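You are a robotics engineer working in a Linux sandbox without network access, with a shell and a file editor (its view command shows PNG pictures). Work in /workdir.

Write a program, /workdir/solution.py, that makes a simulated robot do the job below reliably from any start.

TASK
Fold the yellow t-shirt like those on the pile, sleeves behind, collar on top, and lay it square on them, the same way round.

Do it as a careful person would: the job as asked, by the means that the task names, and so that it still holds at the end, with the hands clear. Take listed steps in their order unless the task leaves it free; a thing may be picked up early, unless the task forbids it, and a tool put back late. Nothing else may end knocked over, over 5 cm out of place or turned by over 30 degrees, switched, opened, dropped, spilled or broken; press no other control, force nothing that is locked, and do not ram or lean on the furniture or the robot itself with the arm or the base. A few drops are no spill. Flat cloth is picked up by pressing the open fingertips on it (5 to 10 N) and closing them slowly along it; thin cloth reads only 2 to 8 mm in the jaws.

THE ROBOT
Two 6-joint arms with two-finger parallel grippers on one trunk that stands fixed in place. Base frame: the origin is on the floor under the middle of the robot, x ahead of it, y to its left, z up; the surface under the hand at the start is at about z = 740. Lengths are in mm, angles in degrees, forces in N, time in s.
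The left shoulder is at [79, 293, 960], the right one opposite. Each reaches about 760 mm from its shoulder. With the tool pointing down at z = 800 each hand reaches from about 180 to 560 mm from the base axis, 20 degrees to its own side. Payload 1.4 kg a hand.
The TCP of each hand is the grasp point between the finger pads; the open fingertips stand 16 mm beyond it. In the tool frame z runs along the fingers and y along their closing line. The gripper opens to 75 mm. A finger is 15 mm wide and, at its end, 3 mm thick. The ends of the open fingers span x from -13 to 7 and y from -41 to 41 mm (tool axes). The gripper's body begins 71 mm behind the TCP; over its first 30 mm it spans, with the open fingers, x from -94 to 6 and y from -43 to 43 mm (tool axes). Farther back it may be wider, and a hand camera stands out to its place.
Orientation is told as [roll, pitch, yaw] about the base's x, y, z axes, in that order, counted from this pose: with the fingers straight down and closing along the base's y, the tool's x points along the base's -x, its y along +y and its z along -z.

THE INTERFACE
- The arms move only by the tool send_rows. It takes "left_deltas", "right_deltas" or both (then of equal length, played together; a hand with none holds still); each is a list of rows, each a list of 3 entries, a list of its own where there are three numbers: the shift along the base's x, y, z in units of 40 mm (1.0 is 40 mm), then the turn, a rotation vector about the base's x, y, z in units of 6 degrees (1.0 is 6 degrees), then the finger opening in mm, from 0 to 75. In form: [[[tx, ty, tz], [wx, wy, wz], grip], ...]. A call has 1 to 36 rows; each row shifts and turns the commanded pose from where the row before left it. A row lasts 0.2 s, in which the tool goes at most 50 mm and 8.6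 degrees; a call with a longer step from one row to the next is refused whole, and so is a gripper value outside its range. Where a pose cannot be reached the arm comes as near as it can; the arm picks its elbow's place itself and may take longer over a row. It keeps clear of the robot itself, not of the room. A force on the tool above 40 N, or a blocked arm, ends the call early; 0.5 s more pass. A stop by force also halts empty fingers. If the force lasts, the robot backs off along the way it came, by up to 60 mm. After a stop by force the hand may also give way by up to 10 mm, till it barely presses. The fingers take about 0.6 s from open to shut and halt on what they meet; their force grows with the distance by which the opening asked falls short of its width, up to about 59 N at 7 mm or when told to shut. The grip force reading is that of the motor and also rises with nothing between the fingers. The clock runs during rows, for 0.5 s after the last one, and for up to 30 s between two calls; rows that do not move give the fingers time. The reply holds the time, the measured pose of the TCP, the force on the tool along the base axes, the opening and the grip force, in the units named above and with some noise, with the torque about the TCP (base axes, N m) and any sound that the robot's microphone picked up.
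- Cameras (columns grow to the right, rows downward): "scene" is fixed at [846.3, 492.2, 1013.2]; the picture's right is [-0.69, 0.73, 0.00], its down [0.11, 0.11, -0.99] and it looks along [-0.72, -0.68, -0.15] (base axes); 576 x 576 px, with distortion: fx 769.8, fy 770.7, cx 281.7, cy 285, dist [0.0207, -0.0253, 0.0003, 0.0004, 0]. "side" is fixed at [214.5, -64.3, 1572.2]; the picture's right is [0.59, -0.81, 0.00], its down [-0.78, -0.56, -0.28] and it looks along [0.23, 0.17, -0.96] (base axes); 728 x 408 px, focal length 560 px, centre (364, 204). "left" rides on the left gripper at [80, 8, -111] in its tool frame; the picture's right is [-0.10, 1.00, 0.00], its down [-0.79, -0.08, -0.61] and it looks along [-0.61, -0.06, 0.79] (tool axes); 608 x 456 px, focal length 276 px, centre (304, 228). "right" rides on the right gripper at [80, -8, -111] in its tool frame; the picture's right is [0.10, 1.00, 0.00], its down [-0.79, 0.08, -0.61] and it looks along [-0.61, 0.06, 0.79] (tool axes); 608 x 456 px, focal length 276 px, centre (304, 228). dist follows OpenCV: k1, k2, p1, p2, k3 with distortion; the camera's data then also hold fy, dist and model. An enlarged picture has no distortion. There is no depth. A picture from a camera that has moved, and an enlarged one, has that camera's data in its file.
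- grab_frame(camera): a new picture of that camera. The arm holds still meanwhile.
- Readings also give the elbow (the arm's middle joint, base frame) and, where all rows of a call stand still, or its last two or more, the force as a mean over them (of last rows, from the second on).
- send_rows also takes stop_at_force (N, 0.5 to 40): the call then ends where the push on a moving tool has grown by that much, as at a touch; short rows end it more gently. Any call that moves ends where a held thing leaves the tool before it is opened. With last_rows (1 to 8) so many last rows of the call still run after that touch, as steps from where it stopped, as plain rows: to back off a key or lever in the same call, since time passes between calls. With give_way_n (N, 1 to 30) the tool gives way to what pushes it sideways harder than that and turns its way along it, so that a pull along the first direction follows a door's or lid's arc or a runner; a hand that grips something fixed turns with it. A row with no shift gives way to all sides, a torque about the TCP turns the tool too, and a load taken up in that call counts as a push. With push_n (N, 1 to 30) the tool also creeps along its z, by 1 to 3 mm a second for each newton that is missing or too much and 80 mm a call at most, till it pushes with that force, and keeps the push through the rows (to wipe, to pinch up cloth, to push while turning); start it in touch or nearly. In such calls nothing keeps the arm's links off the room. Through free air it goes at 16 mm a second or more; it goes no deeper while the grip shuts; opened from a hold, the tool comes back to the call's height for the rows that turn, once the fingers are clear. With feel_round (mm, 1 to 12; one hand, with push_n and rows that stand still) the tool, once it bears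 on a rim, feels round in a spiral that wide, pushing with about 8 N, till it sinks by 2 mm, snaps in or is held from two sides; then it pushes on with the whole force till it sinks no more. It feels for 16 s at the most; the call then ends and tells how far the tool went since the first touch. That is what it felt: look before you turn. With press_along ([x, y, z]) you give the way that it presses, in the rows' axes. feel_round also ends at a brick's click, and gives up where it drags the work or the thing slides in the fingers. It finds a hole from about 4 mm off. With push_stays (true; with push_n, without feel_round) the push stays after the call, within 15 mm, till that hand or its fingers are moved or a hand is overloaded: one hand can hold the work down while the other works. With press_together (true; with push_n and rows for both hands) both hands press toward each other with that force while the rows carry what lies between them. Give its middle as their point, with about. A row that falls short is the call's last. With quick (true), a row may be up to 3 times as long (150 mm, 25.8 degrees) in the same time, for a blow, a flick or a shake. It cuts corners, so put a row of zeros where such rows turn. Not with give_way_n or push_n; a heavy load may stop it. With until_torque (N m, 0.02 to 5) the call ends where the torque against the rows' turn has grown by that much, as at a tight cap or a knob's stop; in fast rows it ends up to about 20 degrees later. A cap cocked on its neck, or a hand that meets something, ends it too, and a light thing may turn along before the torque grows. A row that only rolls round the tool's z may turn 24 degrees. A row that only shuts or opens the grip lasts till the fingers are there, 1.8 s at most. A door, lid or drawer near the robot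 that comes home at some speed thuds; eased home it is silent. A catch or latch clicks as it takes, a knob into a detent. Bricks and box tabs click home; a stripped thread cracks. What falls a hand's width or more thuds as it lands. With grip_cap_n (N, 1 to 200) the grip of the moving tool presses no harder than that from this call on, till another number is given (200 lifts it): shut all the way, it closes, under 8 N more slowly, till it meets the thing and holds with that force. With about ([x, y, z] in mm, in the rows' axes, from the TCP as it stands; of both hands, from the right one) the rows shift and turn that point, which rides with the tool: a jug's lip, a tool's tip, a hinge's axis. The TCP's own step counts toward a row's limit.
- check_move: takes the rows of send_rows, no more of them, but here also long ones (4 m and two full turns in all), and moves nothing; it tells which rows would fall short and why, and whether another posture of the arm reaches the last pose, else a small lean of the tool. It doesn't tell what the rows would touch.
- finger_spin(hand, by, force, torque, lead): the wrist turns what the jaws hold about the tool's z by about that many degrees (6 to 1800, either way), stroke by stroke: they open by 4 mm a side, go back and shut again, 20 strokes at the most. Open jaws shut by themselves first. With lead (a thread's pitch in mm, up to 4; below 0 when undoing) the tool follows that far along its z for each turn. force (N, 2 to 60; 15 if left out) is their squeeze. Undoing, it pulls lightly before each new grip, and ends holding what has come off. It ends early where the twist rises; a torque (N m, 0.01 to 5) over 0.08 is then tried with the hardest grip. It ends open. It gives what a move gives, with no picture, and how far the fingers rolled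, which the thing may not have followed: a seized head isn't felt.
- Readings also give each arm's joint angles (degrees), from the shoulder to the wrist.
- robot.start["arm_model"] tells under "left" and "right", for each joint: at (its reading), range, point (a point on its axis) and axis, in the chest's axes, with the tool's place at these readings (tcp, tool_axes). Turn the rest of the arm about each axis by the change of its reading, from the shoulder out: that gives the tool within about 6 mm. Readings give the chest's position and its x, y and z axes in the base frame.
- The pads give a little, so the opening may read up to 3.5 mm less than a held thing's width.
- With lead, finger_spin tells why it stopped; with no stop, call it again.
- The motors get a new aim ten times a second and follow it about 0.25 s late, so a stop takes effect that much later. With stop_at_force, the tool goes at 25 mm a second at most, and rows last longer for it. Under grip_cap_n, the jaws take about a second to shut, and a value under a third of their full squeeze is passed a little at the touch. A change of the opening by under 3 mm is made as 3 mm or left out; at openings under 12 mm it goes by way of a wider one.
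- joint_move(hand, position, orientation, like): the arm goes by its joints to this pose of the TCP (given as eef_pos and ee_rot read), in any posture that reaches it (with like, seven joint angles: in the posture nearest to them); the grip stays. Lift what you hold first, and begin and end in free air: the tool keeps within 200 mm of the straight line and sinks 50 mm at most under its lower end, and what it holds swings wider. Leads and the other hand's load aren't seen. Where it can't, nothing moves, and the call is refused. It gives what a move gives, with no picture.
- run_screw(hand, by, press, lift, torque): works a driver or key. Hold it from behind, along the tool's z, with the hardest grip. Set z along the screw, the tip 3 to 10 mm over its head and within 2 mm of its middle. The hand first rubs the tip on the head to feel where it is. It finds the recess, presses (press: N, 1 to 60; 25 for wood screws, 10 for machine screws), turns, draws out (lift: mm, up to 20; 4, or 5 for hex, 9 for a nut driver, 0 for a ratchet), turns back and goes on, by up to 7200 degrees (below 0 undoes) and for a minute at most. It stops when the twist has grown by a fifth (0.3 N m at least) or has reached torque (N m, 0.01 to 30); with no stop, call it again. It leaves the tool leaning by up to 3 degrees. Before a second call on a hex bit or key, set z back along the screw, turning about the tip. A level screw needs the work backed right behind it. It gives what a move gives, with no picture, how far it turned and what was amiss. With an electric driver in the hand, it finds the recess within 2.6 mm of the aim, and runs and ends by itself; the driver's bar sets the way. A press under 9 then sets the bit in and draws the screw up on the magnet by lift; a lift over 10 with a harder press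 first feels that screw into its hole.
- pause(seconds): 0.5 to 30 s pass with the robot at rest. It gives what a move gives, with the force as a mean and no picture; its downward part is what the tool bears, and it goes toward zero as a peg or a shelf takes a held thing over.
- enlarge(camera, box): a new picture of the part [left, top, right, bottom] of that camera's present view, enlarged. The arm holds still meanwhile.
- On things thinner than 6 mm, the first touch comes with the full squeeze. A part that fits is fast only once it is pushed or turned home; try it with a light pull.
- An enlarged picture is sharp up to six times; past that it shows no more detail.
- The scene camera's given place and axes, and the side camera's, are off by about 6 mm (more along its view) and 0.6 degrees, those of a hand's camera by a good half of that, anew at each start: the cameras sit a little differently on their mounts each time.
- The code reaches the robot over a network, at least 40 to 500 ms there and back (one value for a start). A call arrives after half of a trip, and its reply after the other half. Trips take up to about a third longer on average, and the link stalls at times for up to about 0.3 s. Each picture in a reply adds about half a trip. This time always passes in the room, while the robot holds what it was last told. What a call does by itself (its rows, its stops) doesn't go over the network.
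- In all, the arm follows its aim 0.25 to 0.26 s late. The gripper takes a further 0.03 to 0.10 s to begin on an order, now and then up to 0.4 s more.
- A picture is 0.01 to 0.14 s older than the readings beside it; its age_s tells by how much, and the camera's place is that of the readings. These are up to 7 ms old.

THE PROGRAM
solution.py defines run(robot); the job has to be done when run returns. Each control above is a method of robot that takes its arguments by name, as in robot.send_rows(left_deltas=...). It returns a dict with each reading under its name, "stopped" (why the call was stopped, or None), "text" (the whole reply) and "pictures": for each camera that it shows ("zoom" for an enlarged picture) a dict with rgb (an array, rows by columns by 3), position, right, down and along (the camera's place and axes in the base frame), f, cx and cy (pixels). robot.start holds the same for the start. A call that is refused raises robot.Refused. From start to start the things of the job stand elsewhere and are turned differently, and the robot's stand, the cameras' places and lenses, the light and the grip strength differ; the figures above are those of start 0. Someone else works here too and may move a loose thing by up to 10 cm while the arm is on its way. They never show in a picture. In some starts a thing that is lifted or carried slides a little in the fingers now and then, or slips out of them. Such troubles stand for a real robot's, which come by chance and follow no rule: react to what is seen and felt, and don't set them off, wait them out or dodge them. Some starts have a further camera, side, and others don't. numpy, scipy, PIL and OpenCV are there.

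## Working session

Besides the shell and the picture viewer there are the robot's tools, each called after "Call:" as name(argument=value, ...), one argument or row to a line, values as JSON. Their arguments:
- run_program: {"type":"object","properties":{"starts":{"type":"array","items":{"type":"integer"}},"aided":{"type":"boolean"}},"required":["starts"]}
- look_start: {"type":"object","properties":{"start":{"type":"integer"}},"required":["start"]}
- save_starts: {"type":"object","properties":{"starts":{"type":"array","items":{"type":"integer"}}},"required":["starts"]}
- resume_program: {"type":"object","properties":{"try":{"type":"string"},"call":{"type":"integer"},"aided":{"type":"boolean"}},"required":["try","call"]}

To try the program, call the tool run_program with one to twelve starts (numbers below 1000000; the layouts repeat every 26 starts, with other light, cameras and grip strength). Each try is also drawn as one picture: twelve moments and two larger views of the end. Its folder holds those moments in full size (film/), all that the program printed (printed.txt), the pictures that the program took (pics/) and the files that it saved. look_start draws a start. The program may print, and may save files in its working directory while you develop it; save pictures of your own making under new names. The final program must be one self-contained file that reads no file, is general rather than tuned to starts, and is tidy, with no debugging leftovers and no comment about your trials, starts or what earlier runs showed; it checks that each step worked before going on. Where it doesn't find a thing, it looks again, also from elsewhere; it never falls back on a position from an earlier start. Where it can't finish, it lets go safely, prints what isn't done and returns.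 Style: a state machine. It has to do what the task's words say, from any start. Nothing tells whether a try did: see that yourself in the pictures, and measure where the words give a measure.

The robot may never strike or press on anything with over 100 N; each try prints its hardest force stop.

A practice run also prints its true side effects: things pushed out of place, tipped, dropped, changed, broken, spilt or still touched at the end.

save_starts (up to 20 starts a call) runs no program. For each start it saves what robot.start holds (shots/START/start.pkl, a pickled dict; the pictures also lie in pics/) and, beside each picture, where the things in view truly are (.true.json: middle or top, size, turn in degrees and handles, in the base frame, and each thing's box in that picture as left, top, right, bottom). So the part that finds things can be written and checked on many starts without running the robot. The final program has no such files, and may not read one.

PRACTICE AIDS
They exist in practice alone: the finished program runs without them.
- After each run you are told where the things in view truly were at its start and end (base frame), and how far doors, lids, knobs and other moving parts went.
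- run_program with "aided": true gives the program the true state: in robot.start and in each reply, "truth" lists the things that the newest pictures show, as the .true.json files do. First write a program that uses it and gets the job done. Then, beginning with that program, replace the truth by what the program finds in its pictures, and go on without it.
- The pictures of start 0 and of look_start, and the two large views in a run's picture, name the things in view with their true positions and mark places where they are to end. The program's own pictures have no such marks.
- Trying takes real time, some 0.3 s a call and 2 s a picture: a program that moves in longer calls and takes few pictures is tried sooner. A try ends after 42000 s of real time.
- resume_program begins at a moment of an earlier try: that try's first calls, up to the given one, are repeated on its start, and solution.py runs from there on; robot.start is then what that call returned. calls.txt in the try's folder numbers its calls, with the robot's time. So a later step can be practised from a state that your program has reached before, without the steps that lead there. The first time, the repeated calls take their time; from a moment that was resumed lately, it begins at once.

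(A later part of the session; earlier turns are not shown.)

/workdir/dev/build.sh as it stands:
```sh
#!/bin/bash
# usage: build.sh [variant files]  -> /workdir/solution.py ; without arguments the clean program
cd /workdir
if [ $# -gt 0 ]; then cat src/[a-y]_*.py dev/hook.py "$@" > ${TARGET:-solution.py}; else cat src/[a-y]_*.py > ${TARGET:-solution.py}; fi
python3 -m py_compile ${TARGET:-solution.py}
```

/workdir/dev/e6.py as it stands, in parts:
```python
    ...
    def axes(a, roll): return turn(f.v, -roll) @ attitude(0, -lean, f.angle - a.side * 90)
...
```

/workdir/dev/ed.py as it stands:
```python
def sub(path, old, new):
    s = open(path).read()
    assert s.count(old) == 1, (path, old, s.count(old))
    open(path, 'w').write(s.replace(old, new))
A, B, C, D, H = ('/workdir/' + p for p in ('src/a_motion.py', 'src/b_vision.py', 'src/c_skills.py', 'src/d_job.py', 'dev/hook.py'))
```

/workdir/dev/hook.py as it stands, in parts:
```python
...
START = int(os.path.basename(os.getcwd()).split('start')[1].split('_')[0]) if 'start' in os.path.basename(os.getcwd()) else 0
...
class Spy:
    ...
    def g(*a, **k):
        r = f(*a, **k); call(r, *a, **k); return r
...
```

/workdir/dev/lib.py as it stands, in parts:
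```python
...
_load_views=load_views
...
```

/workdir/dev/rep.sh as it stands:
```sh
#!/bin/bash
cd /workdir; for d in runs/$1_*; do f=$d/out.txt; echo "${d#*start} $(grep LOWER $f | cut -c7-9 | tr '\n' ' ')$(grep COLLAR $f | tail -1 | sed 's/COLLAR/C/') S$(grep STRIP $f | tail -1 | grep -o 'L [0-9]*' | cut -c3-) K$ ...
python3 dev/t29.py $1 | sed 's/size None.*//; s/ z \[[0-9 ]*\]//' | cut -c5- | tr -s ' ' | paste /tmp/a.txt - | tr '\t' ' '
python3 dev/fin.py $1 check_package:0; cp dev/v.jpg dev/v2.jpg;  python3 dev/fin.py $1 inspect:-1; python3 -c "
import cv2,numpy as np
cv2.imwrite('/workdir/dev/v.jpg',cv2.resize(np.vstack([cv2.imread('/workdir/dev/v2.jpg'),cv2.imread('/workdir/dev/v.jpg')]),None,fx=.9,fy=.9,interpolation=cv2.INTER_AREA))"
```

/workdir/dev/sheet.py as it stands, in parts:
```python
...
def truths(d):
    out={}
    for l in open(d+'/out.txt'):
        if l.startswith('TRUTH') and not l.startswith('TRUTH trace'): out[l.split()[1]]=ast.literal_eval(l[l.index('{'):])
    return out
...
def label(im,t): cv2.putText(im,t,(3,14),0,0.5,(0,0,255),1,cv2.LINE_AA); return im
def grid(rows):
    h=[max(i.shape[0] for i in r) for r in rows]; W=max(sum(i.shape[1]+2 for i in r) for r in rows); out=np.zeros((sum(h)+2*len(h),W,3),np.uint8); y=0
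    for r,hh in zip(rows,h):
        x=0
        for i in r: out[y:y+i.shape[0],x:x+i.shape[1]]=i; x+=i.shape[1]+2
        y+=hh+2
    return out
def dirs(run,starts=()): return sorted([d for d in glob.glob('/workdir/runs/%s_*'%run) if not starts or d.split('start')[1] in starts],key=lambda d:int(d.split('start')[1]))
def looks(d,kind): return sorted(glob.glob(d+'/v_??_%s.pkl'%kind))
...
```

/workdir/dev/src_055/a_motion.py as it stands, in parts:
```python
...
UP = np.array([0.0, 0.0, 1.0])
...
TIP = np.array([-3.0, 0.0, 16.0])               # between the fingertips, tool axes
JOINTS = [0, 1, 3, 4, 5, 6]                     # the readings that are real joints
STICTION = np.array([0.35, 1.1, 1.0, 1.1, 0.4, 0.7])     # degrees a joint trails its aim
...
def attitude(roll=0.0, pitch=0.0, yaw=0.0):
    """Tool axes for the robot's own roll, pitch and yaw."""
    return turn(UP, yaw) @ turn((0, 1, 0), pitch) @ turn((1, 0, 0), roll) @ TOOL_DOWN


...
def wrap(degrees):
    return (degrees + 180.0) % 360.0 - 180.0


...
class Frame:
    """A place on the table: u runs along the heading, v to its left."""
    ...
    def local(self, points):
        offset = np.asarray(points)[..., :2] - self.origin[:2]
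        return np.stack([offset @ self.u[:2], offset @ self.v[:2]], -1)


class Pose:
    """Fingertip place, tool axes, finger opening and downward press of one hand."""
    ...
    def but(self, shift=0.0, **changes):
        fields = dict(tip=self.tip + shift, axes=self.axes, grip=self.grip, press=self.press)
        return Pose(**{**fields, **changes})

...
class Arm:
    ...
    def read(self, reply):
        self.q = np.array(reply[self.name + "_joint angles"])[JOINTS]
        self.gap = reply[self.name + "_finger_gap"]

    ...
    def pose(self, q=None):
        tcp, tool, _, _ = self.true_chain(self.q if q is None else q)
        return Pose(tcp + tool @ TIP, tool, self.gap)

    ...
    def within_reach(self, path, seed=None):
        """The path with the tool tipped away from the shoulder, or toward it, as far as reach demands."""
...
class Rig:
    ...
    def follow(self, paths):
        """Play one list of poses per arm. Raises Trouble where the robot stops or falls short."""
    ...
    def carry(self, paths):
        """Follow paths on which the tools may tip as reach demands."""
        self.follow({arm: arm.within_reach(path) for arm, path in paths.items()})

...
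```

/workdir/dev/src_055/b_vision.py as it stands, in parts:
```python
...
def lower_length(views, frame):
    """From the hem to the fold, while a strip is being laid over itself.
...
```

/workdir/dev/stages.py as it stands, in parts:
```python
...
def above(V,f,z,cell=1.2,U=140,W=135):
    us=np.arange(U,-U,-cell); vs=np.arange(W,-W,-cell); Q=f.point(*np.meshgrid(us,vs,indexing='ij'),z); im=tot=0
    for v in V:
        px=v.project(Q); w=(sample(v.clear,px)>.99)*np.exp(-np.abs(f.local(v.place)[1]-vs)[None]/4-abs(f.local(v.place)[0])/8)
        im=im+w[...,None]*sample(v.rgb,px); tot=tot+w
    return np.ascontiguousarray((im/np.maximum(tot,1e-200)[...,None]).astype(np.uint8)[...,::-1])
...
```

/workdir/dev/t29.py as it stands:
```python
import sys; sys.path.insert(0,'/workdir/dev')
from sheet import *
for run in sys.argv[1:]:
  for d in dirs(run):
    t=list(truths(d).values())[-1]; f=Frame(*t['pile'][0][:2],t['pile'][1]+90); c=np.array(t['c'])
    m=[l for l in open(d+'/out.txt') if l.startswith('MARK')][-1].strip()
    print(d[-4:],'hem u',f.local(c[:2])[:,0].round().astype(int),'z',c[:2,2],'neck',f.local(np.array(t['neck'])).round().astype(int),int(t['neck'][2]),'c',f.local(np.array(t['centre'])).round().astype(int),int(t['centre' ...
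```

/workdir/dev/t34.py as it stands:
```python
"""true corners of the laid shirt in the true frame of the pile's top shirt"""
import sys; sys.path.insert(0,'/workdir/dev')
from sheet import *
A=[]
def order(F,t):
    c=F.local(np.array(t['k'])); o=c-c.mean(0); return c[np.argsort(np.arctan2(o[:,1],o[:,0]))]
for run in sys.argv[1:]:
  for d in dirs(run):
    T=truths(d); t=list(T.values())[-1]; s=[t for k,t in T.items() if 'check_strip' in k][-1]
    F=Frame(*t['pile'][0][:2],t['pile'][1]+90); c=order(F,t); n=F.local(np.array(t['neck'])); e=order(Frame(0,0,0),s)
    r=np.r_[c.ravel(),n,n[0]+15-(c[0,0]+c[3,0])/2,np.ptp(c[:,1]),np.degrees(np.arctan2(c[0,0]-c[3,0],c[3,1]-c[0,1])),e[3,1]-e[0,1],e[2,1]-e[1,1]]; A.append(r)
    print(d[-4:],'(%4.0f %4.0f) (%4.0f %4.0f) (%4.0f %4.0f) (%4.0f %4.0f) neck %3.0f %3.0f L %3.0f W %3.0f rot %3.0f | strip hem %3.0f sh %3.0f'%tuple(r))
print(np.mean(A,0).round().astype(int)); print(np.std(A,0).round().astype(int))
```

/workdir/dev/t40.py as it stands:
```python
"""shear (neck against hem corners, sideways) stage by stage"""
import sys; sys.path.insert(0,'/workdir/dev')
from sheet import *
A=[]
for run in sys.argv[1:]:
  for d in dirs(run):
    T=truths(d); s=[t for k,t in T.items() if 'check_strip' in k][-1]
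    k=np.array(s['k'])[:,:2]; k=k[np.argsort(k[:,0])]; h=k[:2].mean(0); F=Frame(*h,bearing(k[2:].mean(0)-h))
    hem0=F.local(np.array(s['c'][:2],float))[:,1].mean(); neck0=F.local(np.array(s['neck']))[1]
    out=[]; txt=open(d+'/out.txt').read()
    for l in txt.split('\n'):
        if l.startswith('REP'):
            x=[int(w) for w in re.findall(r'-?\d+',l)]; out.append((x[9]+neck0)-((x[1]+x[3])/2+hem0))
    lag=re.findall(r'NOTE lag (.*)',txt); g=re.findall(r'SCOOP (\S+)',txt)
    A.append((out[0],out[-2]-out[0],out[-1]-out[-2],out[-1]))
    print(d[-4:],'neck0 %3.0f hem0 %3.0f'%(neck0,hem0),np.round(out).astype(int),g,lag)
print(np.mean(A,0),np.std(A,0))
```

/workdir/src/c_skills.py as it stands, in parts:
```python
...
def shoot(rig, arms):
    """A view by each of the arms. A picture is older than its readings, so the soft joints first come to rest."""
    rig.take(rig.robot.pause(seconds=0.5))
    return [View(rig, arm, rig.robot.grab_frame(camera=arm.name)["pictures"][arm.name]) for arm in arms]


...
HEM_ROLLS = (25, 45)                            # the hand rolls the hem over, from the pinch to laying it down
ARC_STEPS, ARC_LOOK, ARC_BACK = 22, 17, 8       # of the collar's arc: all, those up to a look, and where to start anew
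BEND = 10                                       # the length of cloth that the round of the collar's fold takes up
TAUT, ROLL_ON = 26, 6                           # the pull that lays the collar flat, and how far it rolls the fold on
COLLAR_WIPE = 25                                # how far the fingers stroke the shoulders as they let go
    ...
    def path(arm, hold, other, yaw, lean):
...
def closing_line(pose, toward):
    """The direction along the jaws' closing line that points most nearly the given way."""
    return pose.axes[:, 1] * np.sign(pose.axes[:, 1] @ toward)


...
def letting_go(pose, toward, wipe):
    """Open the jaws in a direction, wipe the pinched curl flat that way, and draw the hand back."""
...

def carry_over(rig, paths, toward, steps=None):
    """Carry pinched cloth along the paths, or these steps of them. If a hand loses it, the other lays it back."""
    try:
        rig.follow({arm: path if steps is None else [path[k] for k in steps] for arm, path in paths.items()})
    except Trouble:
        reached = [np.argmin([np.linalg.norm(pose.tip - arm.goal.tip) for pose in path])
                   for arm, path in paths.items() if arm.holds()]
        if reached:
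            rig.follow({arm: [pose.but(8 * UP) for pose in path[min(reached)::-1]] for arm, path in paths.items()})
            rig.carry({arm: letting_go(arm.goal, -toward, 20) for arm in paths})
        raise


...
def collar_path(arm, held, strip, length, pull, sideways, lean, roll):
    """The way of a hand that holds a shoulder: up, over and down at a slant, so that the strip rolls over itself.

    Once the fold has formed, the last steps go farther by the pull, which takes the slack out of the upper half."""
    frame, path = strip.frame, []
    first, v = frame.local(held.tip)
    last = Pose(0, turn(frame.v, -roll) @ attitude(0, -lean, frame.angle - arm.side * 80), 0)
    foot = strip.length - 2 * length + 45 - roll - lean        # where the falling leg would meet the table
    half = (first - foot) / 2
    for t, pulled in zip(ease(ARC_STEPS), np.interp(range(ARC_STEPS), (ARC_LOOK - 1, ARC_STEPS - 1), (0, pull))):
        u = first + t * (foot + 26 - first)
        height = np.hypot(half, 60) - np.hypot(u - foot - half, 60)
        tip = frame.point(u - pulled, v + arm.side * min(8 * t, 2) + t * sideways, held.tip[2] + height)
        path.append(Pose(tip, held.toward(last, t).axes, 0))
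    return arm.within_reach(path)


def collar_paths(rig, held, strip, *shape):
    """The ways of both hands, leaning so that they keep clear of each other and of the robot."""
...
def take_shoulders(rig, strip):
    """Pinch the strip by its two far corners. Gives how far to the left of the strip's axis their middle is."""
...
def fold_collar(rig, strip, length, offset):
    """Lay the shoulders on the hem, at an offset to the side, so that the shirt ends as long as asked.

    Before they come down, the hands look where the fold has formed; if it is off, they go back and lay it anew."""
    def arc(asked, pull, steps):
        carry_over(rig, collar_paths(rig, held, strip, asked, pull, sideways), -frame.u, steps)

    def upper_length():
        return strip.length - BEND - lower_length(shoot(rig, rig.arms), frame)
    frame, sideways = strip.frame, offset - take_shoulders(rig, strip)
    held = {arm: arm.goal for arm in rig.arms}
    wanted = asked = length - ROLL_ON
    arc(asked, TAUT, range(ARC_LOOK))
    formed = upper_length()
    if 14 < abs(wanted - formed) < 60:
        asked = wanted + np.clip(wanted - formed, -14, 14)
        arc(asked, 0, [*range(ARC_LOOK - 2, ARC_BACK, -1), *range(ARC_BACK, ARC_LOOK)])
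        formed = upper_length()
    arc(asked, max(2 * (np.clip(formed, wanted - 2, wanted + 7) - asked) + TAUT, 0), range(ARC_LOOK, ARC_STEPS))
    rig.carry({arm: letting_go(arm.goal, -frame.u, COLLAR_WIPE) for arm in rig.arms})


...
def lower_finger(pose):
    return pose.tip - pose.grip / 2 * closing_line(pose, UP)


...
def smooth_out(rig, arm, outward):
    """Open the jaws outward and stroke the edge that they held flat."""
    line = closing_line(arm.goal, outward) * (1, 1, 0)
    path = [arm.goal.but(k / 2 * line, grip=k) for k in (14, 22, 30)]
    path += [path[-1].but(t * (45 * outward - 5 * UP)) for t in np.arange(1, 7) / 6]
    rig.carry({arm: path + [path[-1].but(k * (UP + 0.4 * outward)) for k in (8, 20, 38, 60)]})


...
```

```bash
cd /workdir; dev/rep.sh 059 | cut -d'O' -f1; python3 dev/t34.py 059; python3 dev/t40.py 059 | cut -c1-70
```

```text
2970 228 C 27 8 220 22 S444 K 225 184 220 178 g3.6 8.2 
2971 212 C 27 8 221 27 S443 K 223 180 216 178 g7.6 
2973 216 C 27 8 222 22 S446 K 222 188 216 196 g8.0 
2975 210 C 27 8 222 29 S444 K 233 178 232 176 g7.0 
2978 218 C 27 8 220 22 S445 K 222 206 218 204 g7.6 
2980 209 C 27 4 222 32 S445 K 224 182 220 166 g4.6 5.9 5.9 
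2981 216 C 27 8 222 22 S445 K 219 196 219 192 g4.4 8.2 
2983 232 220 C 27 4 238 0 S443 K 215 194 217 189 g8.4 
2984 199 C 27 4 224 36 S439 K 234 186 232 188 g7.2 
2985 203 C 27 0 229 38 S448 K 239 202 235 198 g7.4 
2986 233 222 C 27 4 235 0 S440 K 219 202 214 202 g8.1 
2987 215 C 27 8 224 22 S445 K 226 192 223 190 g7.4 
2970 (-104  -98) (  91  -84) (  77  109) (-116   88) neck  91  -4 L 216 W 207 rot   4 | strip hem 189 sh 169
2971 ( -94  -97) ( 105  -82) (  94   85) (-106   78) neck 104  -1 L 220 W 181 rot   4 | strip hem 165 sh 172
2973 (-109 -101) (  92  -81) (  80   99) (-118   86) neck  88   3 L 217 W 200 rot   3 | strip hem 173 sh 172
2975 (-105  -95) ( 106  -77) (  98   85) (-110   81) neck 106 -10 L 228 W 179 rot   1 | strip hem 174 sh 137
2978 (-106  -99) (  87  -80) (  86   97) (-111   98) neck  97   5 L 221 W 197 rot   1 | strip hem 190 sh 183
2980 ( -90  -88) (  86  -83) (  88   97) (-117   93) neck  92  -0 L 211 W 185 rot   8 | strip hem 182 sh 170
2981 (-106  -98) (  91  -90) (  76  109) (-117   85) neck  95  -5 L 221 W 207 rot   4 | strip hem 180 sh 164
2983 (-110  -95) (  75 -104) (  89   83) (-110   83) neck  89   4 L 214 W 187 rot   0 | strip hem 176 sh 169
2984 (-108  -91) (  98  -92) (  95   92) (-106   97) neck 103  -2 L 225 W 189 rot  -1 | strip hem 176 sh 179
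2985 (-101  -87) (  80  -60) (  86  115) (-123  103) neck  92  10 L 220 W 202 rot   7 | strip hem 179 sh 174
2986 ( -95  -98) (  92  -72) (  91  100) (-108   89) neck 101   6 L 217 W 198 rot   4 | strip hem 188 sh 163
2987 ( -97  -93) (  72  -92) (  95   85) (-109  100) neck  90   1 L 207 W 193 rot   4 | strip hem 183 sh 163
[-102  -95   90  -83   88   96 -113   90   96    1  218  194    3  180  168]
[ 6  4 10 11  7 10  5  8  6  5  5  9  2  7 11]
2970 neck0   6 hem0   4 [  1   3  -1 -11] ['3.6', '8.2'] ['[-1.8 3.8] 
2971 neck0  -4 hem0  10 [-4 -3 -2 -3] ['7.6'] ['[0.9 4.6] 0.2']
2973 neck0   5 hem0  -1 [ 8 10 11  3] ['8.0'] ['[-3.5 1.3] -1.9']
2975 neck0  14 hem0  -1 [9 9 6] ['7.0'] ['[0.5 1.2] 0.7']
2978 neck0   0 hem0   4 [12 10 11  9] ['7.6'] ['[0.1 0.7] 0.7']
2980 neck0   3 hem0   7 [ 0  1  1 -3 -5 -7] ['4.6', '5.9', '5.9'] ['[-
2981 neck0  10 hem0  26 [19 21 20 19  8] ['4.4', '8.2'] ['[-2.1 1.0] -
2983 neck0 -12 hem0  -1 [15 13  4] ['8.4'] ['[1.4 4.6] 3.3']
2984 neck0   2 hem0   6 [5 6 3] ['7.2'] ['[-3.5 4.0] 0.2']
2985 neck0   4 hem0  -3 [-2 -2 -8] ['7.4'] ['[-6.4 11.1] 1.9']
2986 neck0   0 hem0  -0 [14 12 12 17] ['8.1'] ['[1.4 0.1] -0.7']
2987 neck0   0 hem0  -1 [ 2  0  0 -1 -6] ['7.4'] ['[-1.2 0.8] -1.0']
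[   6.5   -0.8   -4.4    1.3] [   7.1    2.0    4.4    8.1]
```

View /workdir/dev/v.jpg

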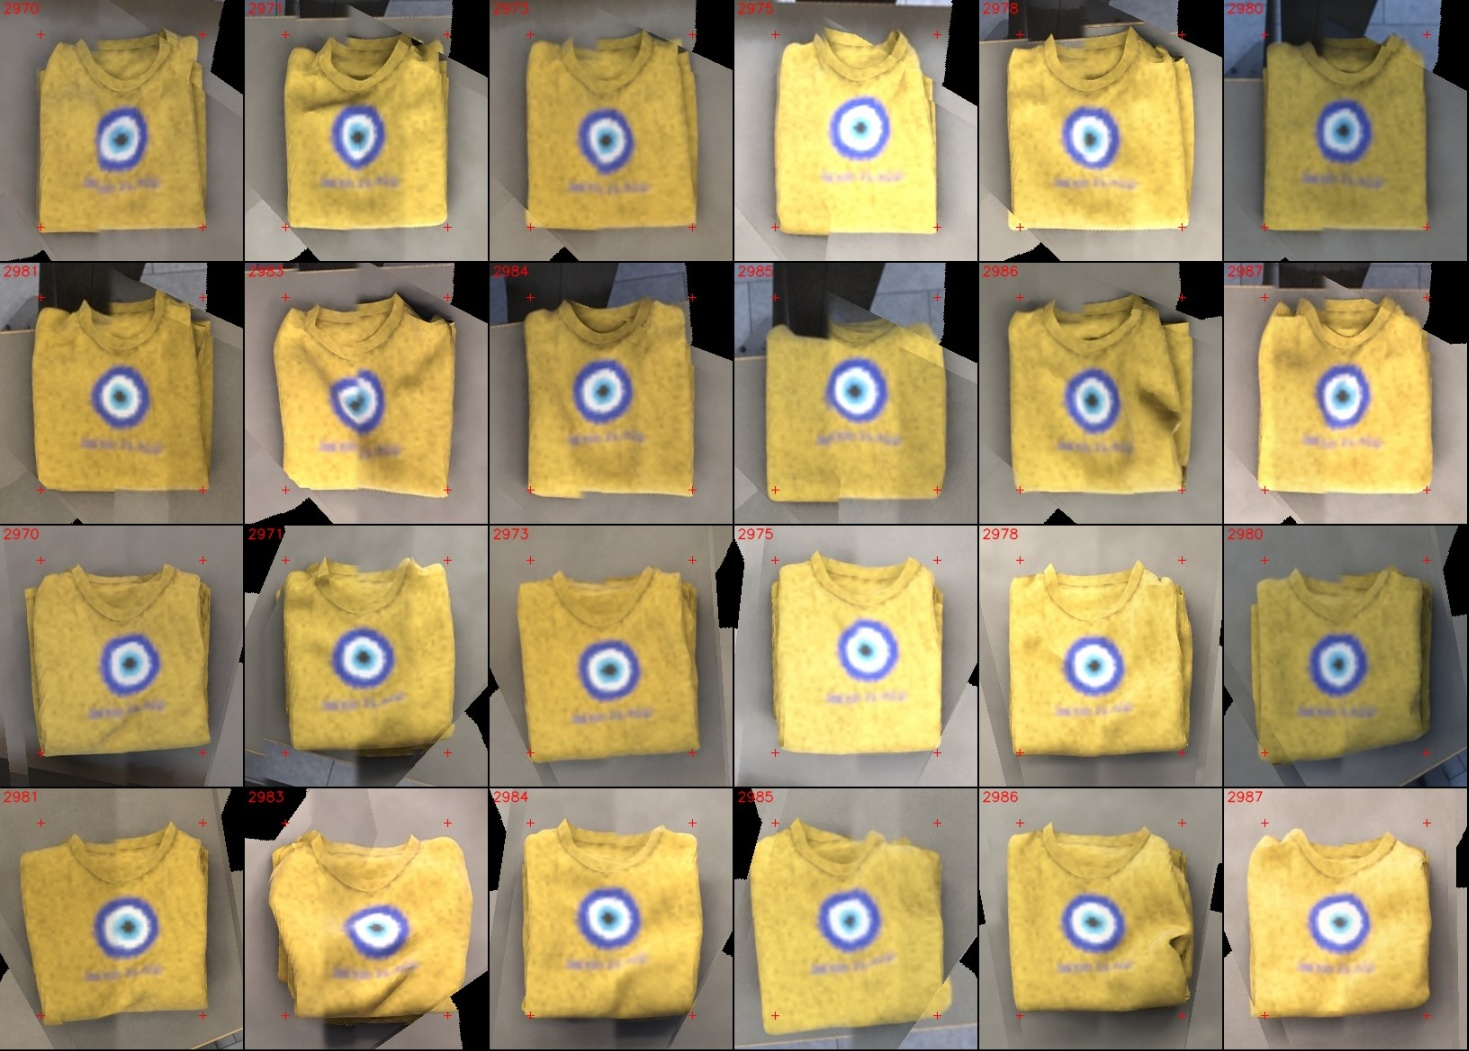

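```bash
cd /workdir; cat > dev/t44.py <<'EOF'
"""path of the lower finger in each scoop: (forward, up) from the touch"""
import sys; sys.path.insert(0,'/workdir/dev')
from sheet import *
rows=[]
for run in sys.argv[1:]:
  for d in dirs(run):
    for part in open(d+'/out.txt').read().split('STATE lay_on')[1:]:
        if 'SCOOP' not in part: continue
        head,tail=part.split('SCOOP',1); P=[]
        for l in head.split('\n'):
            if 'send_' in l:
                x=[float(w) for w in re.findall(r'-?\d+\.\d+',l.split(' r ')[1])]; ax=attitude(*x[3:6]); P.append((lower_finger(Pose(np.array(x[:3])+ax@TIP,ax,x[6])),ax))
        F=np.array([p for p,_ in P]); way=P[-1][1][:,2]*(1,1,0); way/=np.linalg.norm(way); s=(F-F[-2])@way
        k=max(i for i in range(len(F)-1) if s[i]<s[1:].min()+4); g2=re.findall(r' g(\S+)',tail)[0]
        rows.append((float(g2),'%s g%s>%s lean %.0f tilt %3.0f '%(d[-4:],tail.split()[0],g2,np.degrees(np.arccos(-P[-1][1][2,2])),np.degrees(np.arcsin(P[-1][1][2,0])))+' '.join('%.0f/%.1f'%((f-F[k])@way,f[2]-F[k][2]) for f in F[k+1:])))
for _,r in sorted(rows): print(r)
EOF
python3 dev/t44.py 054 059
```

```text
2970 g3.6>3.6 lean 60 tilt   1 2/1.2 3/-15.9 3/-15.4 2/-14.6 13/-13.3 23/-12.5 40/-12.9 66/-2.6
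2981 g4.4>4.4 lean 56 tilt  -2 11/1.9 20/0.0 36/0.9 63/8.4
2980 g4.6>4.6 lean 57 tilt  -1 12/3.2 20/0.1 38/1.2 66/10.3
6061 g4.7>4.7 lean 56 tilt  -2 9/0.8 17/0.7 31/0.7 67/5.6
2961 g4.8>4.8 lean 60 tilt  -6 11/1.4 20/0.4 37/0.8 62/9.6
2980 g5.9>5.0 lean 57 tilt  -1 12/1.8 21/0.3 37/-0.1 63/7.6
2980 g5.9>5.0 lean 57 tilt  -1 13/3.1 23/1.8 37/-0.6 64/7.9
2940 g6.2>6.2 lean 60 tilt  -6 13/3.1 22/0.8 37/1.0 61/7.9
2961 g6.5>6.5 lean 60 tilt  -5 12/0.0 22/1.9 38/-0.1 62/5.8
2952 g7.0>6.6 lean 62 tilt  -7 12/2.5 21/1.2 37/1.1 62/12.1
2960 g6.7>6.7 lean 59 tilt  -6 13/1.6 22/1.0 40/2.4 63/9.8
2975 g7.0>6.7 lean 58 tilt   3 7/0.1 16/0.3 32/-0.2 60/5.0
6014 g6.8>6.8 lean 58 tilt  -2 12/0.4 22/2.2 39/3.7 65/12.0
2951 g6.9>6.9 lean 56 tilt  -0 7/0.9 16/1.0 33/1.5 62/4.9
2959 g7.0>7.0 lean 57 tilt  -1 9/-0.4 18/-1.0 32/-1.5 60/3.2
2953 g7.1>7.1 lean 57 tilt  -0 8/1.0 17/1.2 35/1.8 64/9.2
2984 g7.2>7.2 lean 57 tilt   5 2/1.2 7/0.1 15/-0.3 31/-0.7 61/3.9
2985 g7.4>7.4 lean 56 tilt  -1 4/-0.3 13/-0.2 31/-1.0 33/-1.3 58/6.1
2987 g7.4>7.4 lean 60 tilt  -6 13/3.8 21/0.3 39/0.8 63/8.5
2971 g7.6>7.6 lean 58 tilt   1 7/0.8 15/1.2 31/1.0 61/5.7
2978 g7.6>7.6 lean 61 tilt  -7 13/3.3 21/1.0 35/1.3 61/7.0
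6077 g7.6>7.6 lean 67 tilt -20 5/-0.3 10/-0.4 20/-0.7 43/4.0
6061 g7.8>7.8 lean 56 tilt  -3 0/0.8 8/1.3 17/1.2 32/1.4 63/4.5
2986 g8.1>7.9 lean 59 tilt  -7 12/0.3 21/2.1 36/0.8 62/6.6
2973 g8.0>8.0 lean 57 tilt  -1 13/2.4 21/-0.2 38/-0.2 62/6.1
2970 g8.2>8.1 lean 60 tilt   2 12/2.4 22/1.3 38/0.6 62/8.1
2955 g8.4>8.2 lean 58 tilt  -2 13/4.1 22/0.6 38/0.8 63/6.3
2981 g8.2>8.2 lean 58 tilt  -2 10/1.5 21/2.3 37/0.5 62/7.7
2983 g8.4>8.4 lean 67 tilt -20 5/-1.2 10/-1.2 21/-1.7 40/4.8
2888 g8.7>8.5 lean 60 tilt  -5 2/-20.9 3/-20.5 15/-18.4 22/-20.7 38/-20.6 62/-14.1
```

```bash
cd /workdir; for d in 059_start2983 054_start6077 059_start2984; do grep "^PILE" runs/$d/out.txt | tail -1; grep "^PACKAGE" runs/$d/out.txt | tail -1; grep "STATE lay_on" runs/$d/out.txt; sed -n '/^SCOOP/,/STATE inspect/p' runs/$d/out.txt | cut -c1-100 | tail -6 | head -5; grep "MARK\|OVERH" runs/$d/out.txt; done; python3 - <<'EOF'
import cv2,glob,numpy as np
rows=[]
for d in ('059_start2983','057_start2983'):
    P=sorted(glob.glob('/workdir/runs/%s/pics/*_right.png'%d)); rows.append(np.hstack([cv2.imread(p)[0:260,130:500] for p in P[-4:]]))
cv2.imwrite('/workdir/dev/v.jpg',np.vstack(rows))
EOF
```

```text
PILE [502.1 -578.1] 18.6 L 215 W 178 neck 0 like 2.1 800.4048360121996
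PACKAGE [393.7 -235.3] 25.2 L 217 W 189 neck 0 like -1.0
STATE lay_on call 242 t 277
SCOOP 8.4 [410.6 -286.5 749.1]
  #257 send_ t=300.1 r [400.8 -309.4 809.4] [57.9 -23.2 -8.7] g8.4 F[2.5 -1.8 -1.5]  
  #258 send_ t=307.2 r [496.3 -648.0 841.3] [7.9 -39.9 13.1] g8.1 F[-5.0 6.5 0.7]  
NOTE lag [1.4 4.6] 3.3
  #259 send_ t=310.7 r [520.6 -737.2 883.6] [-21.1 -47.5 33.1] g30.4 F[-1.1 0.6 -1.7]  
OVERHANG [3.0 -2.8 30.0 6.0]
MARK [-3.4 -14.8 29.6]
PILE [503.1 -575.3] 18.7 L 217 W 178 neck 0 like 2.0 801.3929460868048
PACKAGE [388.8 -224.9] 26.3 L 220 W 180 neck 0 like 1.1
STATE lay_on call 243 t 267
SCOOP 7.6 [404.8 -272.2 748.8]
  #258 send_ t=289.6 r [393.0 -292.0 809.7] [56.9 -24.1 -7.3] g7.6 F[2.1 -2.7 -1.3]  
  #259 send_ t=296.8 r [493.0 -642.0 842.7] [9.6 -39.7 12.1] g7.3 F[-3.1 4.9 0.8]  
NOTE lag [0.8 3.0] 3.1
  #260 send_ t=300.5 r [514.8 -722.9 882.1] [-18.4 -48.3 31.6] g30.2 F[-0.4 1.2 -1.5]  
OVERHANG [5.0 -4.6 14.0 4.0]
MARK [0.6 -2.1 28.2]
PILE [417.8 -446.4] 1.5 L 217 W 184 neck 0 like 2.0 795.3910744152511
PACKAGE [407.8 -86.3] 6.5 L 232 W 188 neck 0 like 1.9
STATE lay_on call 238 t 274
SCOOP 7.2 [406.9 -140.3 745.6]
  #253 send_ t=296.6 r [398.4 -165.3 812.2] [47.7 5.7 3.5] g7.2 F[3.6 -0.8 -2.0]  
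  #254 send_ t=303.7 r [393.2 -514.2 842.1] [18.6 4.2 -2.4] g6.8 F[-3.8 4.1 -0.2]  
NOTE lag [-3.5 4.0] 0.2
  #255 send_ t=307.1 r [395.8 -597.1 890.1] [9.8 -7.2 -1.9] g29.9 F[0.6 -0.6 -1.8]  
OVERHANG [3.0 6.9 9.0 5.0]
MARK [12.8 -0.8 27.3]
```

View /workdir/dev/v.jpg

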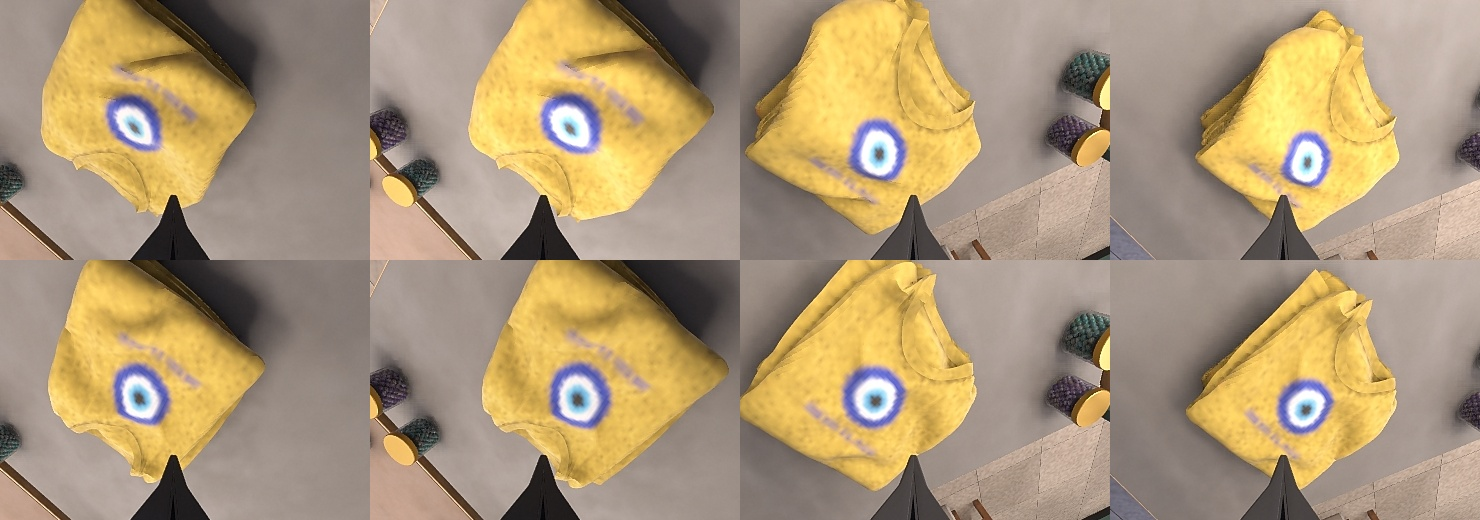

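```bash
cd /workdir; cat > /tmp/e.py <<'EOF'
import sys; sys.path.insert(0,'/workdir/dev')
from ed import *
sub(C,"TAUT, ROLL_ON = 26, 6 ","TAUT, ROLL_ON = 20, 6 ")
sub(C,"2 * length + 45 - roll - lean","2 * length + 39 - roll - lean")
sub(C,"ARC_STEPS, ARC_LOOK, ARC_BACK = 22, 17, 8       # of the collar's arc: all, those up to a look, and where to start anew",
      "ARC_STEPS, ARC_LOOK = 22, 17                    # the steps of the collar's arc, and those up to a look at the fold")
s=open(C).read(); a=s.index("    Before they come down, the hands look"); b=s.index("    rig.carry({arm: letting_go(arm.goal, -frame.u, COLLAR_WIPE)")
s=s[:a]+'''    Before they come down, the hands look where the fold has formed, and so how much slack there is to take out."""
    frame, sideways = strip.frame, offset - take_shoulders(rig, strip)
    held, wanted = {arm: arm.goal for arm in rig.arms}, length - ROLL_ON
    carry_over(rig, collar_paths(rig, held, strip, wanted, TAUT, sideways), -frame.u, slice(ARC_LOOK))
    formed = strip.length - BEND - lower_length(shoot(rig, rig.arms), frame)
    pull = TAUT + 2 * np.clip(formed - wanted, 0, 8)
    carry_over(rig, collar_paths(rig, held, strip, wanted, pull, sideways), -frame.u, slice(ARC_LOOK, None))
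'''+s[b:]
open(C,'w').write(s)
sub(C,"def carry_over(rig, paths, toward, steps=None):","def carry_over(rig, paths, toward, steps=slice(None)):")
sub(C,"rig.follow({arm: path if steps is None else [path[k] for k in steps] for arm, path in paths.items()})","rig.follow({arm: path[steps] for arm, path in paths.items()})")
sub(C,'''    """Open the jaws outward and stroke the edge that they held flat."""
    line = closing_line(arm.goal, outward) * (1, 1, 0)
    path = [arm.goal.but(k / 2 * line, grip=k) for k in (14, 22, 30)]
    path += [path[-1].but(t * (45 * outward - 5 * UP)) for t in np.arange(1, 7) / 6]
    rig.carry({arm: path + [path[-1].but(k * (UP + 0.4 * outward)) for k in (8, 20, 38, 60)]})
''','''    """Open the jaws outward and stroke the edge that they held flat, with the inner finger."""
    def dip(pose):                              # of that finger's lowest corner, however the tool has to tip
        return pose.grip / 2 * closing_line(pose, outward)[2] + FINGER / 2 * abs(pose.axes[2, 0])
    line = closing_line(arm.goal, outward) * (1, 1, 0) + 0.25 * UP
    path = [arm.goal.but(k / 2 * line, grip=k) for k in (14, 22, 30)]
    path += [path[-1].but(t * (45 * outward - 5 * UP)) for t in np.arange(1, 7) / 6]
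    path += [path[-1].but(k * (UP + 0.4 * outward)) for k in (8, 20, 38, 60)]
    rig.carry({arm: [pose.but(dip(tipped) * UP) for pose, tipped in zip(path, arm.within_reach(path))]})
''')
sub(A,"JOINTS = [0, 1, 3, 4, 5, 6] ","FINGER = 15.0                                   # a finger's width\nJOINTS = [0, 1, 3, 4, 5, 6] ")
EOF
python3 /tmp/e.py; cat > dev/v1.py <<'EOF'
RESUME = lambda start: {2983: ('059_start2983', 242), 6077: ('054_start6077', 243)}[START]
EOF
dev/build.sh dev/v1.py; python3 dev/dry.py 19 2>&1 | tail -3
```

```text
The shirt lies folded on the pile.
dry 19 sim 234 s, real 11 s
```

Call:
resume_program(
  try="059_start2983",
  call=242,
  aided=true,
)

```text
start 2983: the program ran to its end; ended at 333 s after 35 calls; force stops 0; side effects: none; picture: runs/060_start2983/film.png
truly, at the start (base frame, mm): yellow t-shirt middle [496.0, -42.0, 742.0], its own corners (two of the hem, then the upper outer ends) [[243.0, -173.0, 742.0], [291.0, 156.0, 742.0], [646.0, 191.0, 743.0], [573.0, -308.0, 743.0]], the middle of its top edge [697.0, -71.0, 742.0], 100% lying open; folded yellow t-shirt middle [491.0, -580.0, 792.0], turned -74.0 degrees; folded yellow t-shirt middle [497.0, -584.0, 771.0], turned -73.0 degrees; folded yellow t-shirt middle [501.0, -575.0, 750.0], turned -76.0 degrees
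truly, at the end (base frame, mm): yellow t-shirt middle [473.0, -584.0, 818.0], its own corners (two of the hem, then the upper outer ends) [[562.0, -530.0, 813.0], [567.0, -593.0, 819.0], [478.0, -629.0, 813.0], [458.0, -535.0, 824.0]], the middle of its top edge [570.0, -529.0, 814.0], 29% lying open; folded yellow t-shirt middle [492.0, -585.0, 792.0], turned -71.0 degrees; folded yellow t-shirt middle [497.0, -584.0, 771.0], turned -73.0 degrees; folded yellow t-shirt middle [501.0, -575.0, 750.0], turned -76.0 degrees
The shirt lies folded on the pile.
```

Call:
resume_program(
  try="054_start6077",
  call=243,
  aided=true,
)

```text
start 6077: the program ran to its end; ended at 321 s after 35 calls; force stops 0; side effects: none; picture: runs/061_start6077/film.png
truly, at the start (base frame, mm): yellow t-shirt middle [496.0, -42.0, 742.0], its own corners (two of the hem, then the upper outer ends) [[243.0, -173.0, 742.0], [291.0, 156.0, 742.0], [646.0, 191.0, 743.0], [573.0, -308.0, 743.0]], the middle of its top edge [697.0, -71.0, 742.0], 100% lying open; folded yellow t-shirt middle [491.0, -580.0, 792.0], turned -74.0 degrees
truly, at the end (base frame, mm): yellow t-shirt middle [473.0, -590.0, 816.0], its own corners (two of the hem, then the upper outer ends) [[543.0, -523.0, 814.0], [557.0, -585.0, 809.0], [458.0, -555.0, 812.0], [509.0, -632.0, 817.0]], the middle of its top edge [571.0, -544.0, 804.0], 27% lying open; folded yellow t-shirt middle [491.0, -580.0, 792.0], turned -74.0 degrees; folded yellow t-shirt middle [497.0, -584.0, 771.0], turned -73.0 degrees; folded yellow t-shirt middle [501.0, -575.0, 750.0], turned -76.0 degrees
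The shirt lies folded on the pile.
```

```bash
cd /workdir; cat > dev/cmp.py <<'EOF'
"""cmp.py DIR...: end views in the true pile frame, also of resumed tries"""
import sys; sys.path.insert(0,'/workdir/dev')
from stages import *
import lib
ims=[]
for name in sys.argv[1:]:
    d=glob.glob('/workdir/runs/'+name.replace(':','_start')+'*')[0]; rig,V=lib._load_views(looks(d,'inspect')[-1]); t=list(truths(d).values())[-1]
    F=Frame(*t['pile'][0][:2],t['pile'][1]+90); c=F.local(np.array(t['k'])); o=c-c.mean(0); c=c[np.argsort(np.arctan2(o[:,1],o[:,0]))]
    txt=open(d+'/out.txt').read(); print(name,c.round().astype(int).tolist(),'neck',F.local(np.array(t['neck'])).round().astype(int),'top',t['top'],*re.findall(r'OVERHANG.*|MARK.*',txt)[-2:])
    ims.append(label(above(V,F,825,1.0,150,140),name))
cv2.imwrite('/workdir/dev/v.jpg',grid([ims[k:k+5] for k in range(0,len(ims),5)]),[cv2.IMWRITE_JPEG_QUALITY,88])
EOF
python3 dev/cmp.py 059:2983 060 054:6077 061; grep -A4 "^SCOOP" runs/061*/out.txt | cut -c1-100
```

```text
059:2983 [[-110, -95], [75, -104], [89, 83], [-110, 83]] neck [89  4] top 846.0 OVERHANG [3.0 -2.8 30.0 6.0] MARK [-3.4 -14.8 29.6]
060 [[-109, -83], [80, -78], [90, 96], [-112, 96]] neck [92 28] top 847.0 OVERHANG [5.0 -1.7 16.0 22.0] MARK [-3.3 7.5 23.8]
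054:6077 [[-101, -103], [97, -62], [81, 88], [-128, 77]] neck [87 14] top 838.0 OVERHANG [5.0 -4.6 14.0 4.0] MARK [0.6 -2.1 28.2]
061 [[-99, -102], [94, -63], [83, 87], [-126, 78]] neck [87 13] top 845.0 OVERHANG [3.0 -4.8 14.0 4.0] MARK [2.5 -0.7 27.2]
SCOOP 7.3 [404.8 -272.2 749.2]
  #258 send_ t=289.3 r [394.2 -292.1 809.4] [57.1 -24.6 -7.2] g7.3 F[1.8 -1.5 -1.7]  
  #259 send_ t=296.6 r [493.2 -641.7 841.0] [9.8 -39.6 12.1] g6.8 F[-4.6 6.2 -0.3]  
NOTE lag [0.2 3.1] 1.1
  #260 send_ t=300.3 r [514.4 -723.9 887.1] [-17.8 -48.3 31.1] g29.7 F[0.0 0.1 -1.1]  
```

View /workdir/dev/v.jpg

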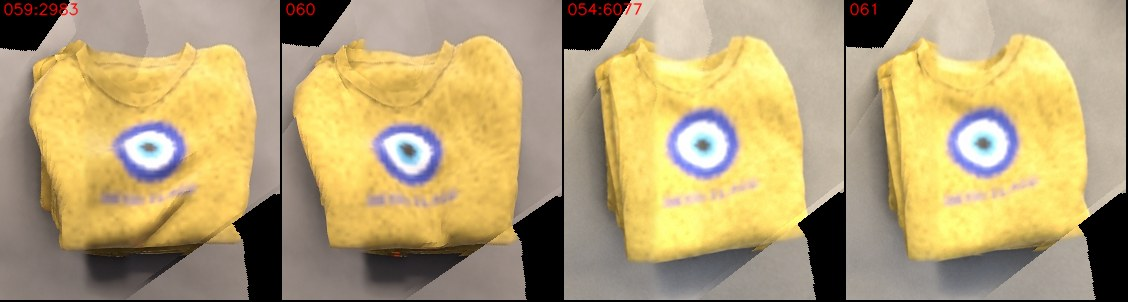

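```bash
cd /workdir; cat > dev/t45.py <<'EOF'
"""final turn against the package's angle before the lay-on"""
import sys; sys.path.insert(0,'/workdir/dev')
from sheet import *
A=[]
def rot(F,t):
    c=F.local(np.array(t['k'])); o=c-c.mean(0); c=c[np.argsort(np.arctan2(o[:,1],o[:,0]))]
    return np.degrees(np.arctan2(c[0,0]-c[3,0],c[3,1]-c[0,1])), np.degrees(np.arctan2(c[1,1]+c[2,1]-c[0,1]-c[3,1],c[1,0]+c[2,0]-c[0,0]-c[3,0]))
for run in sys.argv[1:]:
  for d in dirs(run):
    T=truths(d); t=list(T.values())[-1]; p=[t for k,t in T.items() if 'check_package' in k][-1]; F=Frame(*t['pile'][0][:2],t['pile'][1]+90); txt=open(d+'/out.txt').read()
    ang=lambda key:[float(l.split(']')[1].split()[0]) for l in re.findall('\n'+key+' .*',txt)]
    pile=ang('PILE')[-1]; r=[wrap(pile-F.angle),wrap(ang('PACKAGE')[1]-pile),wrap(ang('PACKAGE')[-1]-pile),*rot(F,p),*rot(F,t)]; A.append(r); print(d[-4:],np.array(r),len(ang('PACKAGE')))
A=np.array(A); print('pile err, pkg after twirl, pkg last, true before (end, axis), true after (end, axis)'); print(A.mean(0),A.std(0)); print(np.corrcoef(A.T)[-2:].round(2).tolist()); print(np.polyfit(A[:,2],A[:,-2:].mean(1),1).round(2).tolist())
EOF
python3 dev/t45.py 054 059
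```

```text
2888 [   1.3    3.9   -3.7   -1.9   -1.8    3.7    1.2] 3
2940 [  -2.2   14.4   -1.6    0.3   -0.3    5.5    1.2] 3
2951 [  -0.1    7.6    7.6    8.7    5.7    5.1    2.1] 2
2952 [  -0.6    8.9   -3.4   -4.9   -5.5    1.4    2.2] 3
2953 [   0.3   37.0    2.0    2.6    1.1    2.9    0.8] 4
2955 [   0.5   -1.8    2.2    1.2    1.8    2.3    0.6] 3
2959 [   0.6    1.7    1.7    3.7    2.5    3.3   -1.0] 2
2960 [  -2.5   11.5   -4.4   -4.0   -4.8    6.3   -0.8] 3
2961 [  -1.3    7.6   -7.0   -1.0   -4.8    7.2    1.0] 4
6014 [  -0.5   15.4    1.0   -1.5   -0.3   -0.9   -0.7] 3
6061 [   0.7    6.9    8.1    8.4    9.0   -0.7    0.2] 3
6077 [   2.7    7.6    7.6   10.3    9.9    8.3    7.3] 2
2970 [  -1.3   -3.3   -1.7   -1.0   -1.4    3.9    5.2] 3
2971 [   0.4   12.7   -1.3   -0.3    1.5    4.0    3.0] 3
2973 [   1.8   -4.0    2.1    2.4    1.6    2.8    4.7] 3
2975 [   1.5    4.3    4.3    3.0    7.0    1.5    3.0] 2
2978 [  -0.9   14.9   -3.3   -2.5   -3.2    1.3    2.5] 3
2980 [   0.6   -2.1    1.3    3.4    2.6    8.2    1.3] 5
2981 [   0.2   -5.3    0.8    2.4    1.8    3.6    4.6] 4
2983 [   0.6    6.6    6.6    4.0    2.7    0.0   -1.5] 2
2984 [   1.5    5.0    5.0    3.4    6.7   -0.6   -0.8] 2
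2985 [  -0.6    3.7    3.7    5.0    5.7    6.8    5.7] 2
2986 [  -2.5   15.4   -2.8    1.8   -4.1    3.8    5.4] 3
2987 [  -1.7   33.5   -4.9   -5.7   -7.6    3.6   -2.1] 4
pile err, pkg after twirl, pkg last, true before (end, axis), true after (end, axis)
[  -0.1    8.4    0.8    1.6    1.1    3.5    1.9] [   1.4   10.1    4.2    4.0    4.6    2.6    2.5]
[[-0.17, -0.1, -0.22, 0.12, -0.06, 1.0, 0.41], [0.15, -0.34, 0.11, 0.32, 0.25, 0.41, 1.0]]
[-0.03, 2.71]
```

```bash
cd /workdir; grep "STATE lay_on" runs/059_start2985/out.txt runs/059_start2973/out.txt; cat > dev/v1.py <<'EOF'
import re
def RESUME(start):
    d = [d for d in sorted(glob.glob('/workdir/runs/05[49]_start%d' % START))][0]
    return os.path.basename(d), int(re.findall(r'STATE lay_on call (\d+)', open(d + '/out.txt').read())[-1])
BALANCE = 0.52
EOF
dev/build.sh dev/v1.py
```

```text
runs/059_start2985/out.txt:STATE lay_on call 253 t 368
runs/059_start2973/out.txt:STATE lay_on call 268 t 373
```

Call:
resume_program(
  try="054_start6077",
  call=243,
  aided=true,
)

```text
start 6077: the program ran to its end; ended at 321 s after 35 calls; force stops 0; side effects: none; picture: runs/062_start6077/film.png
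truly, at the start (base frame, mm): yellow t-shirt middle [496.0, -42.0, 742.0], its own corners (two of the hem, then the upper outer ends) [[243.0, -173.0, 742.0], [291.0, 156.0, 742.0], [646.0, 191.0, 743.0], [573.0, -308.0, 743.0]], the middle of its top edge [697.0, -71.0, 742.0], 100% lying open; folded yellow t-shirt middle [491.0, -580.0, 792.0], turned -74.0 degrees
truly, at the end (base frame, mm): yellow t-shirt middle [480.0, -595.0, 814.0], its own corners (two of the hem, then the upper outer ends) [[554.0, -529.0, 813.0], [568.0, -591.0, 812.0], [464.0, -560.0, 812.0], [510.0, -641.0, 815.0]], the middle of its top edge [585.0, -550.0, 804.0], 28% lying open; folded yellow t-shirt middle [491.0, -580.0, 792.0], turned -74.0 degrees; folded yellow t-shirt middle [497.0, -584.0, 771.0], turned -73.0 degrees; folded yellow t-shirt middle [501.0, -575.0, 750.0], turned -76.0 degrees
The shirt lies folded on the pile.
```

Call:
resume_program(
  try="059_start2985",
  call=253,
  aided=true,
)

```text
start 2985: the program ran to its end; ended at 434 s after 35 calls; force stops 0; side effects: none; picture: runs/063_start2985/film.png
truly, at the start (base frame, mm): yellow t-shirt middle [533.0, -136.0, 742.0], its own corners (two of the hem, then the upper outer ends) [[299.0, -299.0, 742.0], [305.0, 34.0, 742.0], [651.0, 114.0, 742.0], [644.0, -390.0, 743.0]], the middle of its top edge [736.0, -140.0, 742.0], 100% lying open
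truly, at the end (base frame, mm): yellow t-shirt middle [391.0, -554.0, 815.0], its own corners (two of the hem, then the upper outer ends) [[466.0, -515.0, 811.0], [454.0, -588.0, 816.0], [407.0, -539.0, 807.0], [416.0, -580.0, 820.0]], the middle of its top edge [511.0, -574.0, 804.0], 30% lying open; folded yellow t-shirt middle [405.0, -558.0, 792.0], turned -95.0 degrees; folded yellow t-shirt middle [408.0, -568.0, 771.0], turned -95.0 degrees; folded yellow t-shirt middle [414.0, -564.0, 750.0], turned -98.0 degrees
The shirt lies folded on the pile.
```

Call:
resume_program(
  try="059_start2973",
  call=268,
  aided=true,
)

```text
start 2973: the program ran to its end; ended at 435 s after 36 calls; force stops 0; side effects: none; picture: runs/064_start2973/film.png
truly, at the start (base frame, mm): yellow t-shirt middle [453.0, 81.0, 742.0], its own corners (two of the hem, then the upper outer ends) [[289.0, -152.0, 742.0], [179.0, 163.0, 742.0], [479.0, 357.0, 743.0], [644.0, -120.0, 743.0]], the middle of its top edge [644.0, 148.0, 742.0], 100% lying open; folded yellow t-shirt middle [415.0, -348.0, 792.0], turned -107.0 degrees; folded yellow t-shirt middle [415.0, -359.0, 771.0], turned -106.0 degrees; folded yellow t-shirt middle [422.0, -353.0, 750.0], turned -108.0 degrees
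truly, at the end (base frame, mm): yellow t-shirt middle [410.0, -337.0, 815.0], its own corners (two of the hem, then the upper outer ends) [[508.0, -339.0, 812.0], [477.0, -401.0, 813.0], [431.0, -293.0, 811.0], [415.0, -388.0, 821.0]], the middle of its top edge [510.0, -381.0, 804.0], 27% lying open; folded yellow t-shirt middle [415.0, -348.0, 792.0], turned -107.0 degrees; folded yellow t-shirt middle [415.0, -359.0, 771.0], turned -106.0 degrees; folded yellow t-shirt middle [422.0, -353.0, 750.0], turned -108.0 degrees
The shirt lies folded on the pile.
```

```bash
cd /workdir; sed -i 's/k+5\] for k in range(0,len(ims),5)/k+6] for k in range(0,len(ims),6)/; s/825,1.0,150/825,1.2,150/' dev/cmp.py; python3 dev/cmp.py 061 062 059:2985 063 059:2973 064
```

```text
061 [[-99, -102], [94, -63], [83, 87], [-126, 78]] neck [87 13] top 845.0 OVERHANG [3.0 -4.8 14.0 4.0] MARK [2.5 -0.7 27.2]
062 [[-100, -101], [100, -81], [74, 92], [-116, 79]] neck [99  3] top 836.0 OVERHANG [1.0 3.8 18.0 0.0] MARK [5.9 -11.2 26.6]
059:2985 [[-101, -87], [80, -60], [86, 115], [-123, 103]] neck [92 10] top 842.0 OVERHANG [7.0 -2.1 4.0 19.0] MARK [8.6 2.1 29.8]
063 [[-88, -92], [101, -85], [100, 97], [-110, 101]] neck [107  -7] top 842.0 OVERHANG [1.0 10.6 10.0 12.0] MARK [13.9 -10.5 29.5]
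059:2973 [[-109, -101], [92, -81], [80, 99], [-118, 86]] neck [88  3] top 840.0 OVERHANG [7.0 -5.7 3.0 9.0] MARK [-4.8 -2.1 27.1]
064 [[-86, -79], [93, -88], [100, 94], [-96, 106]] neck [100  -4] top 844.0 OVERHANG [-3.0 5.7 1.0 19.0] MARK [4.2 4.3 27.3]
```

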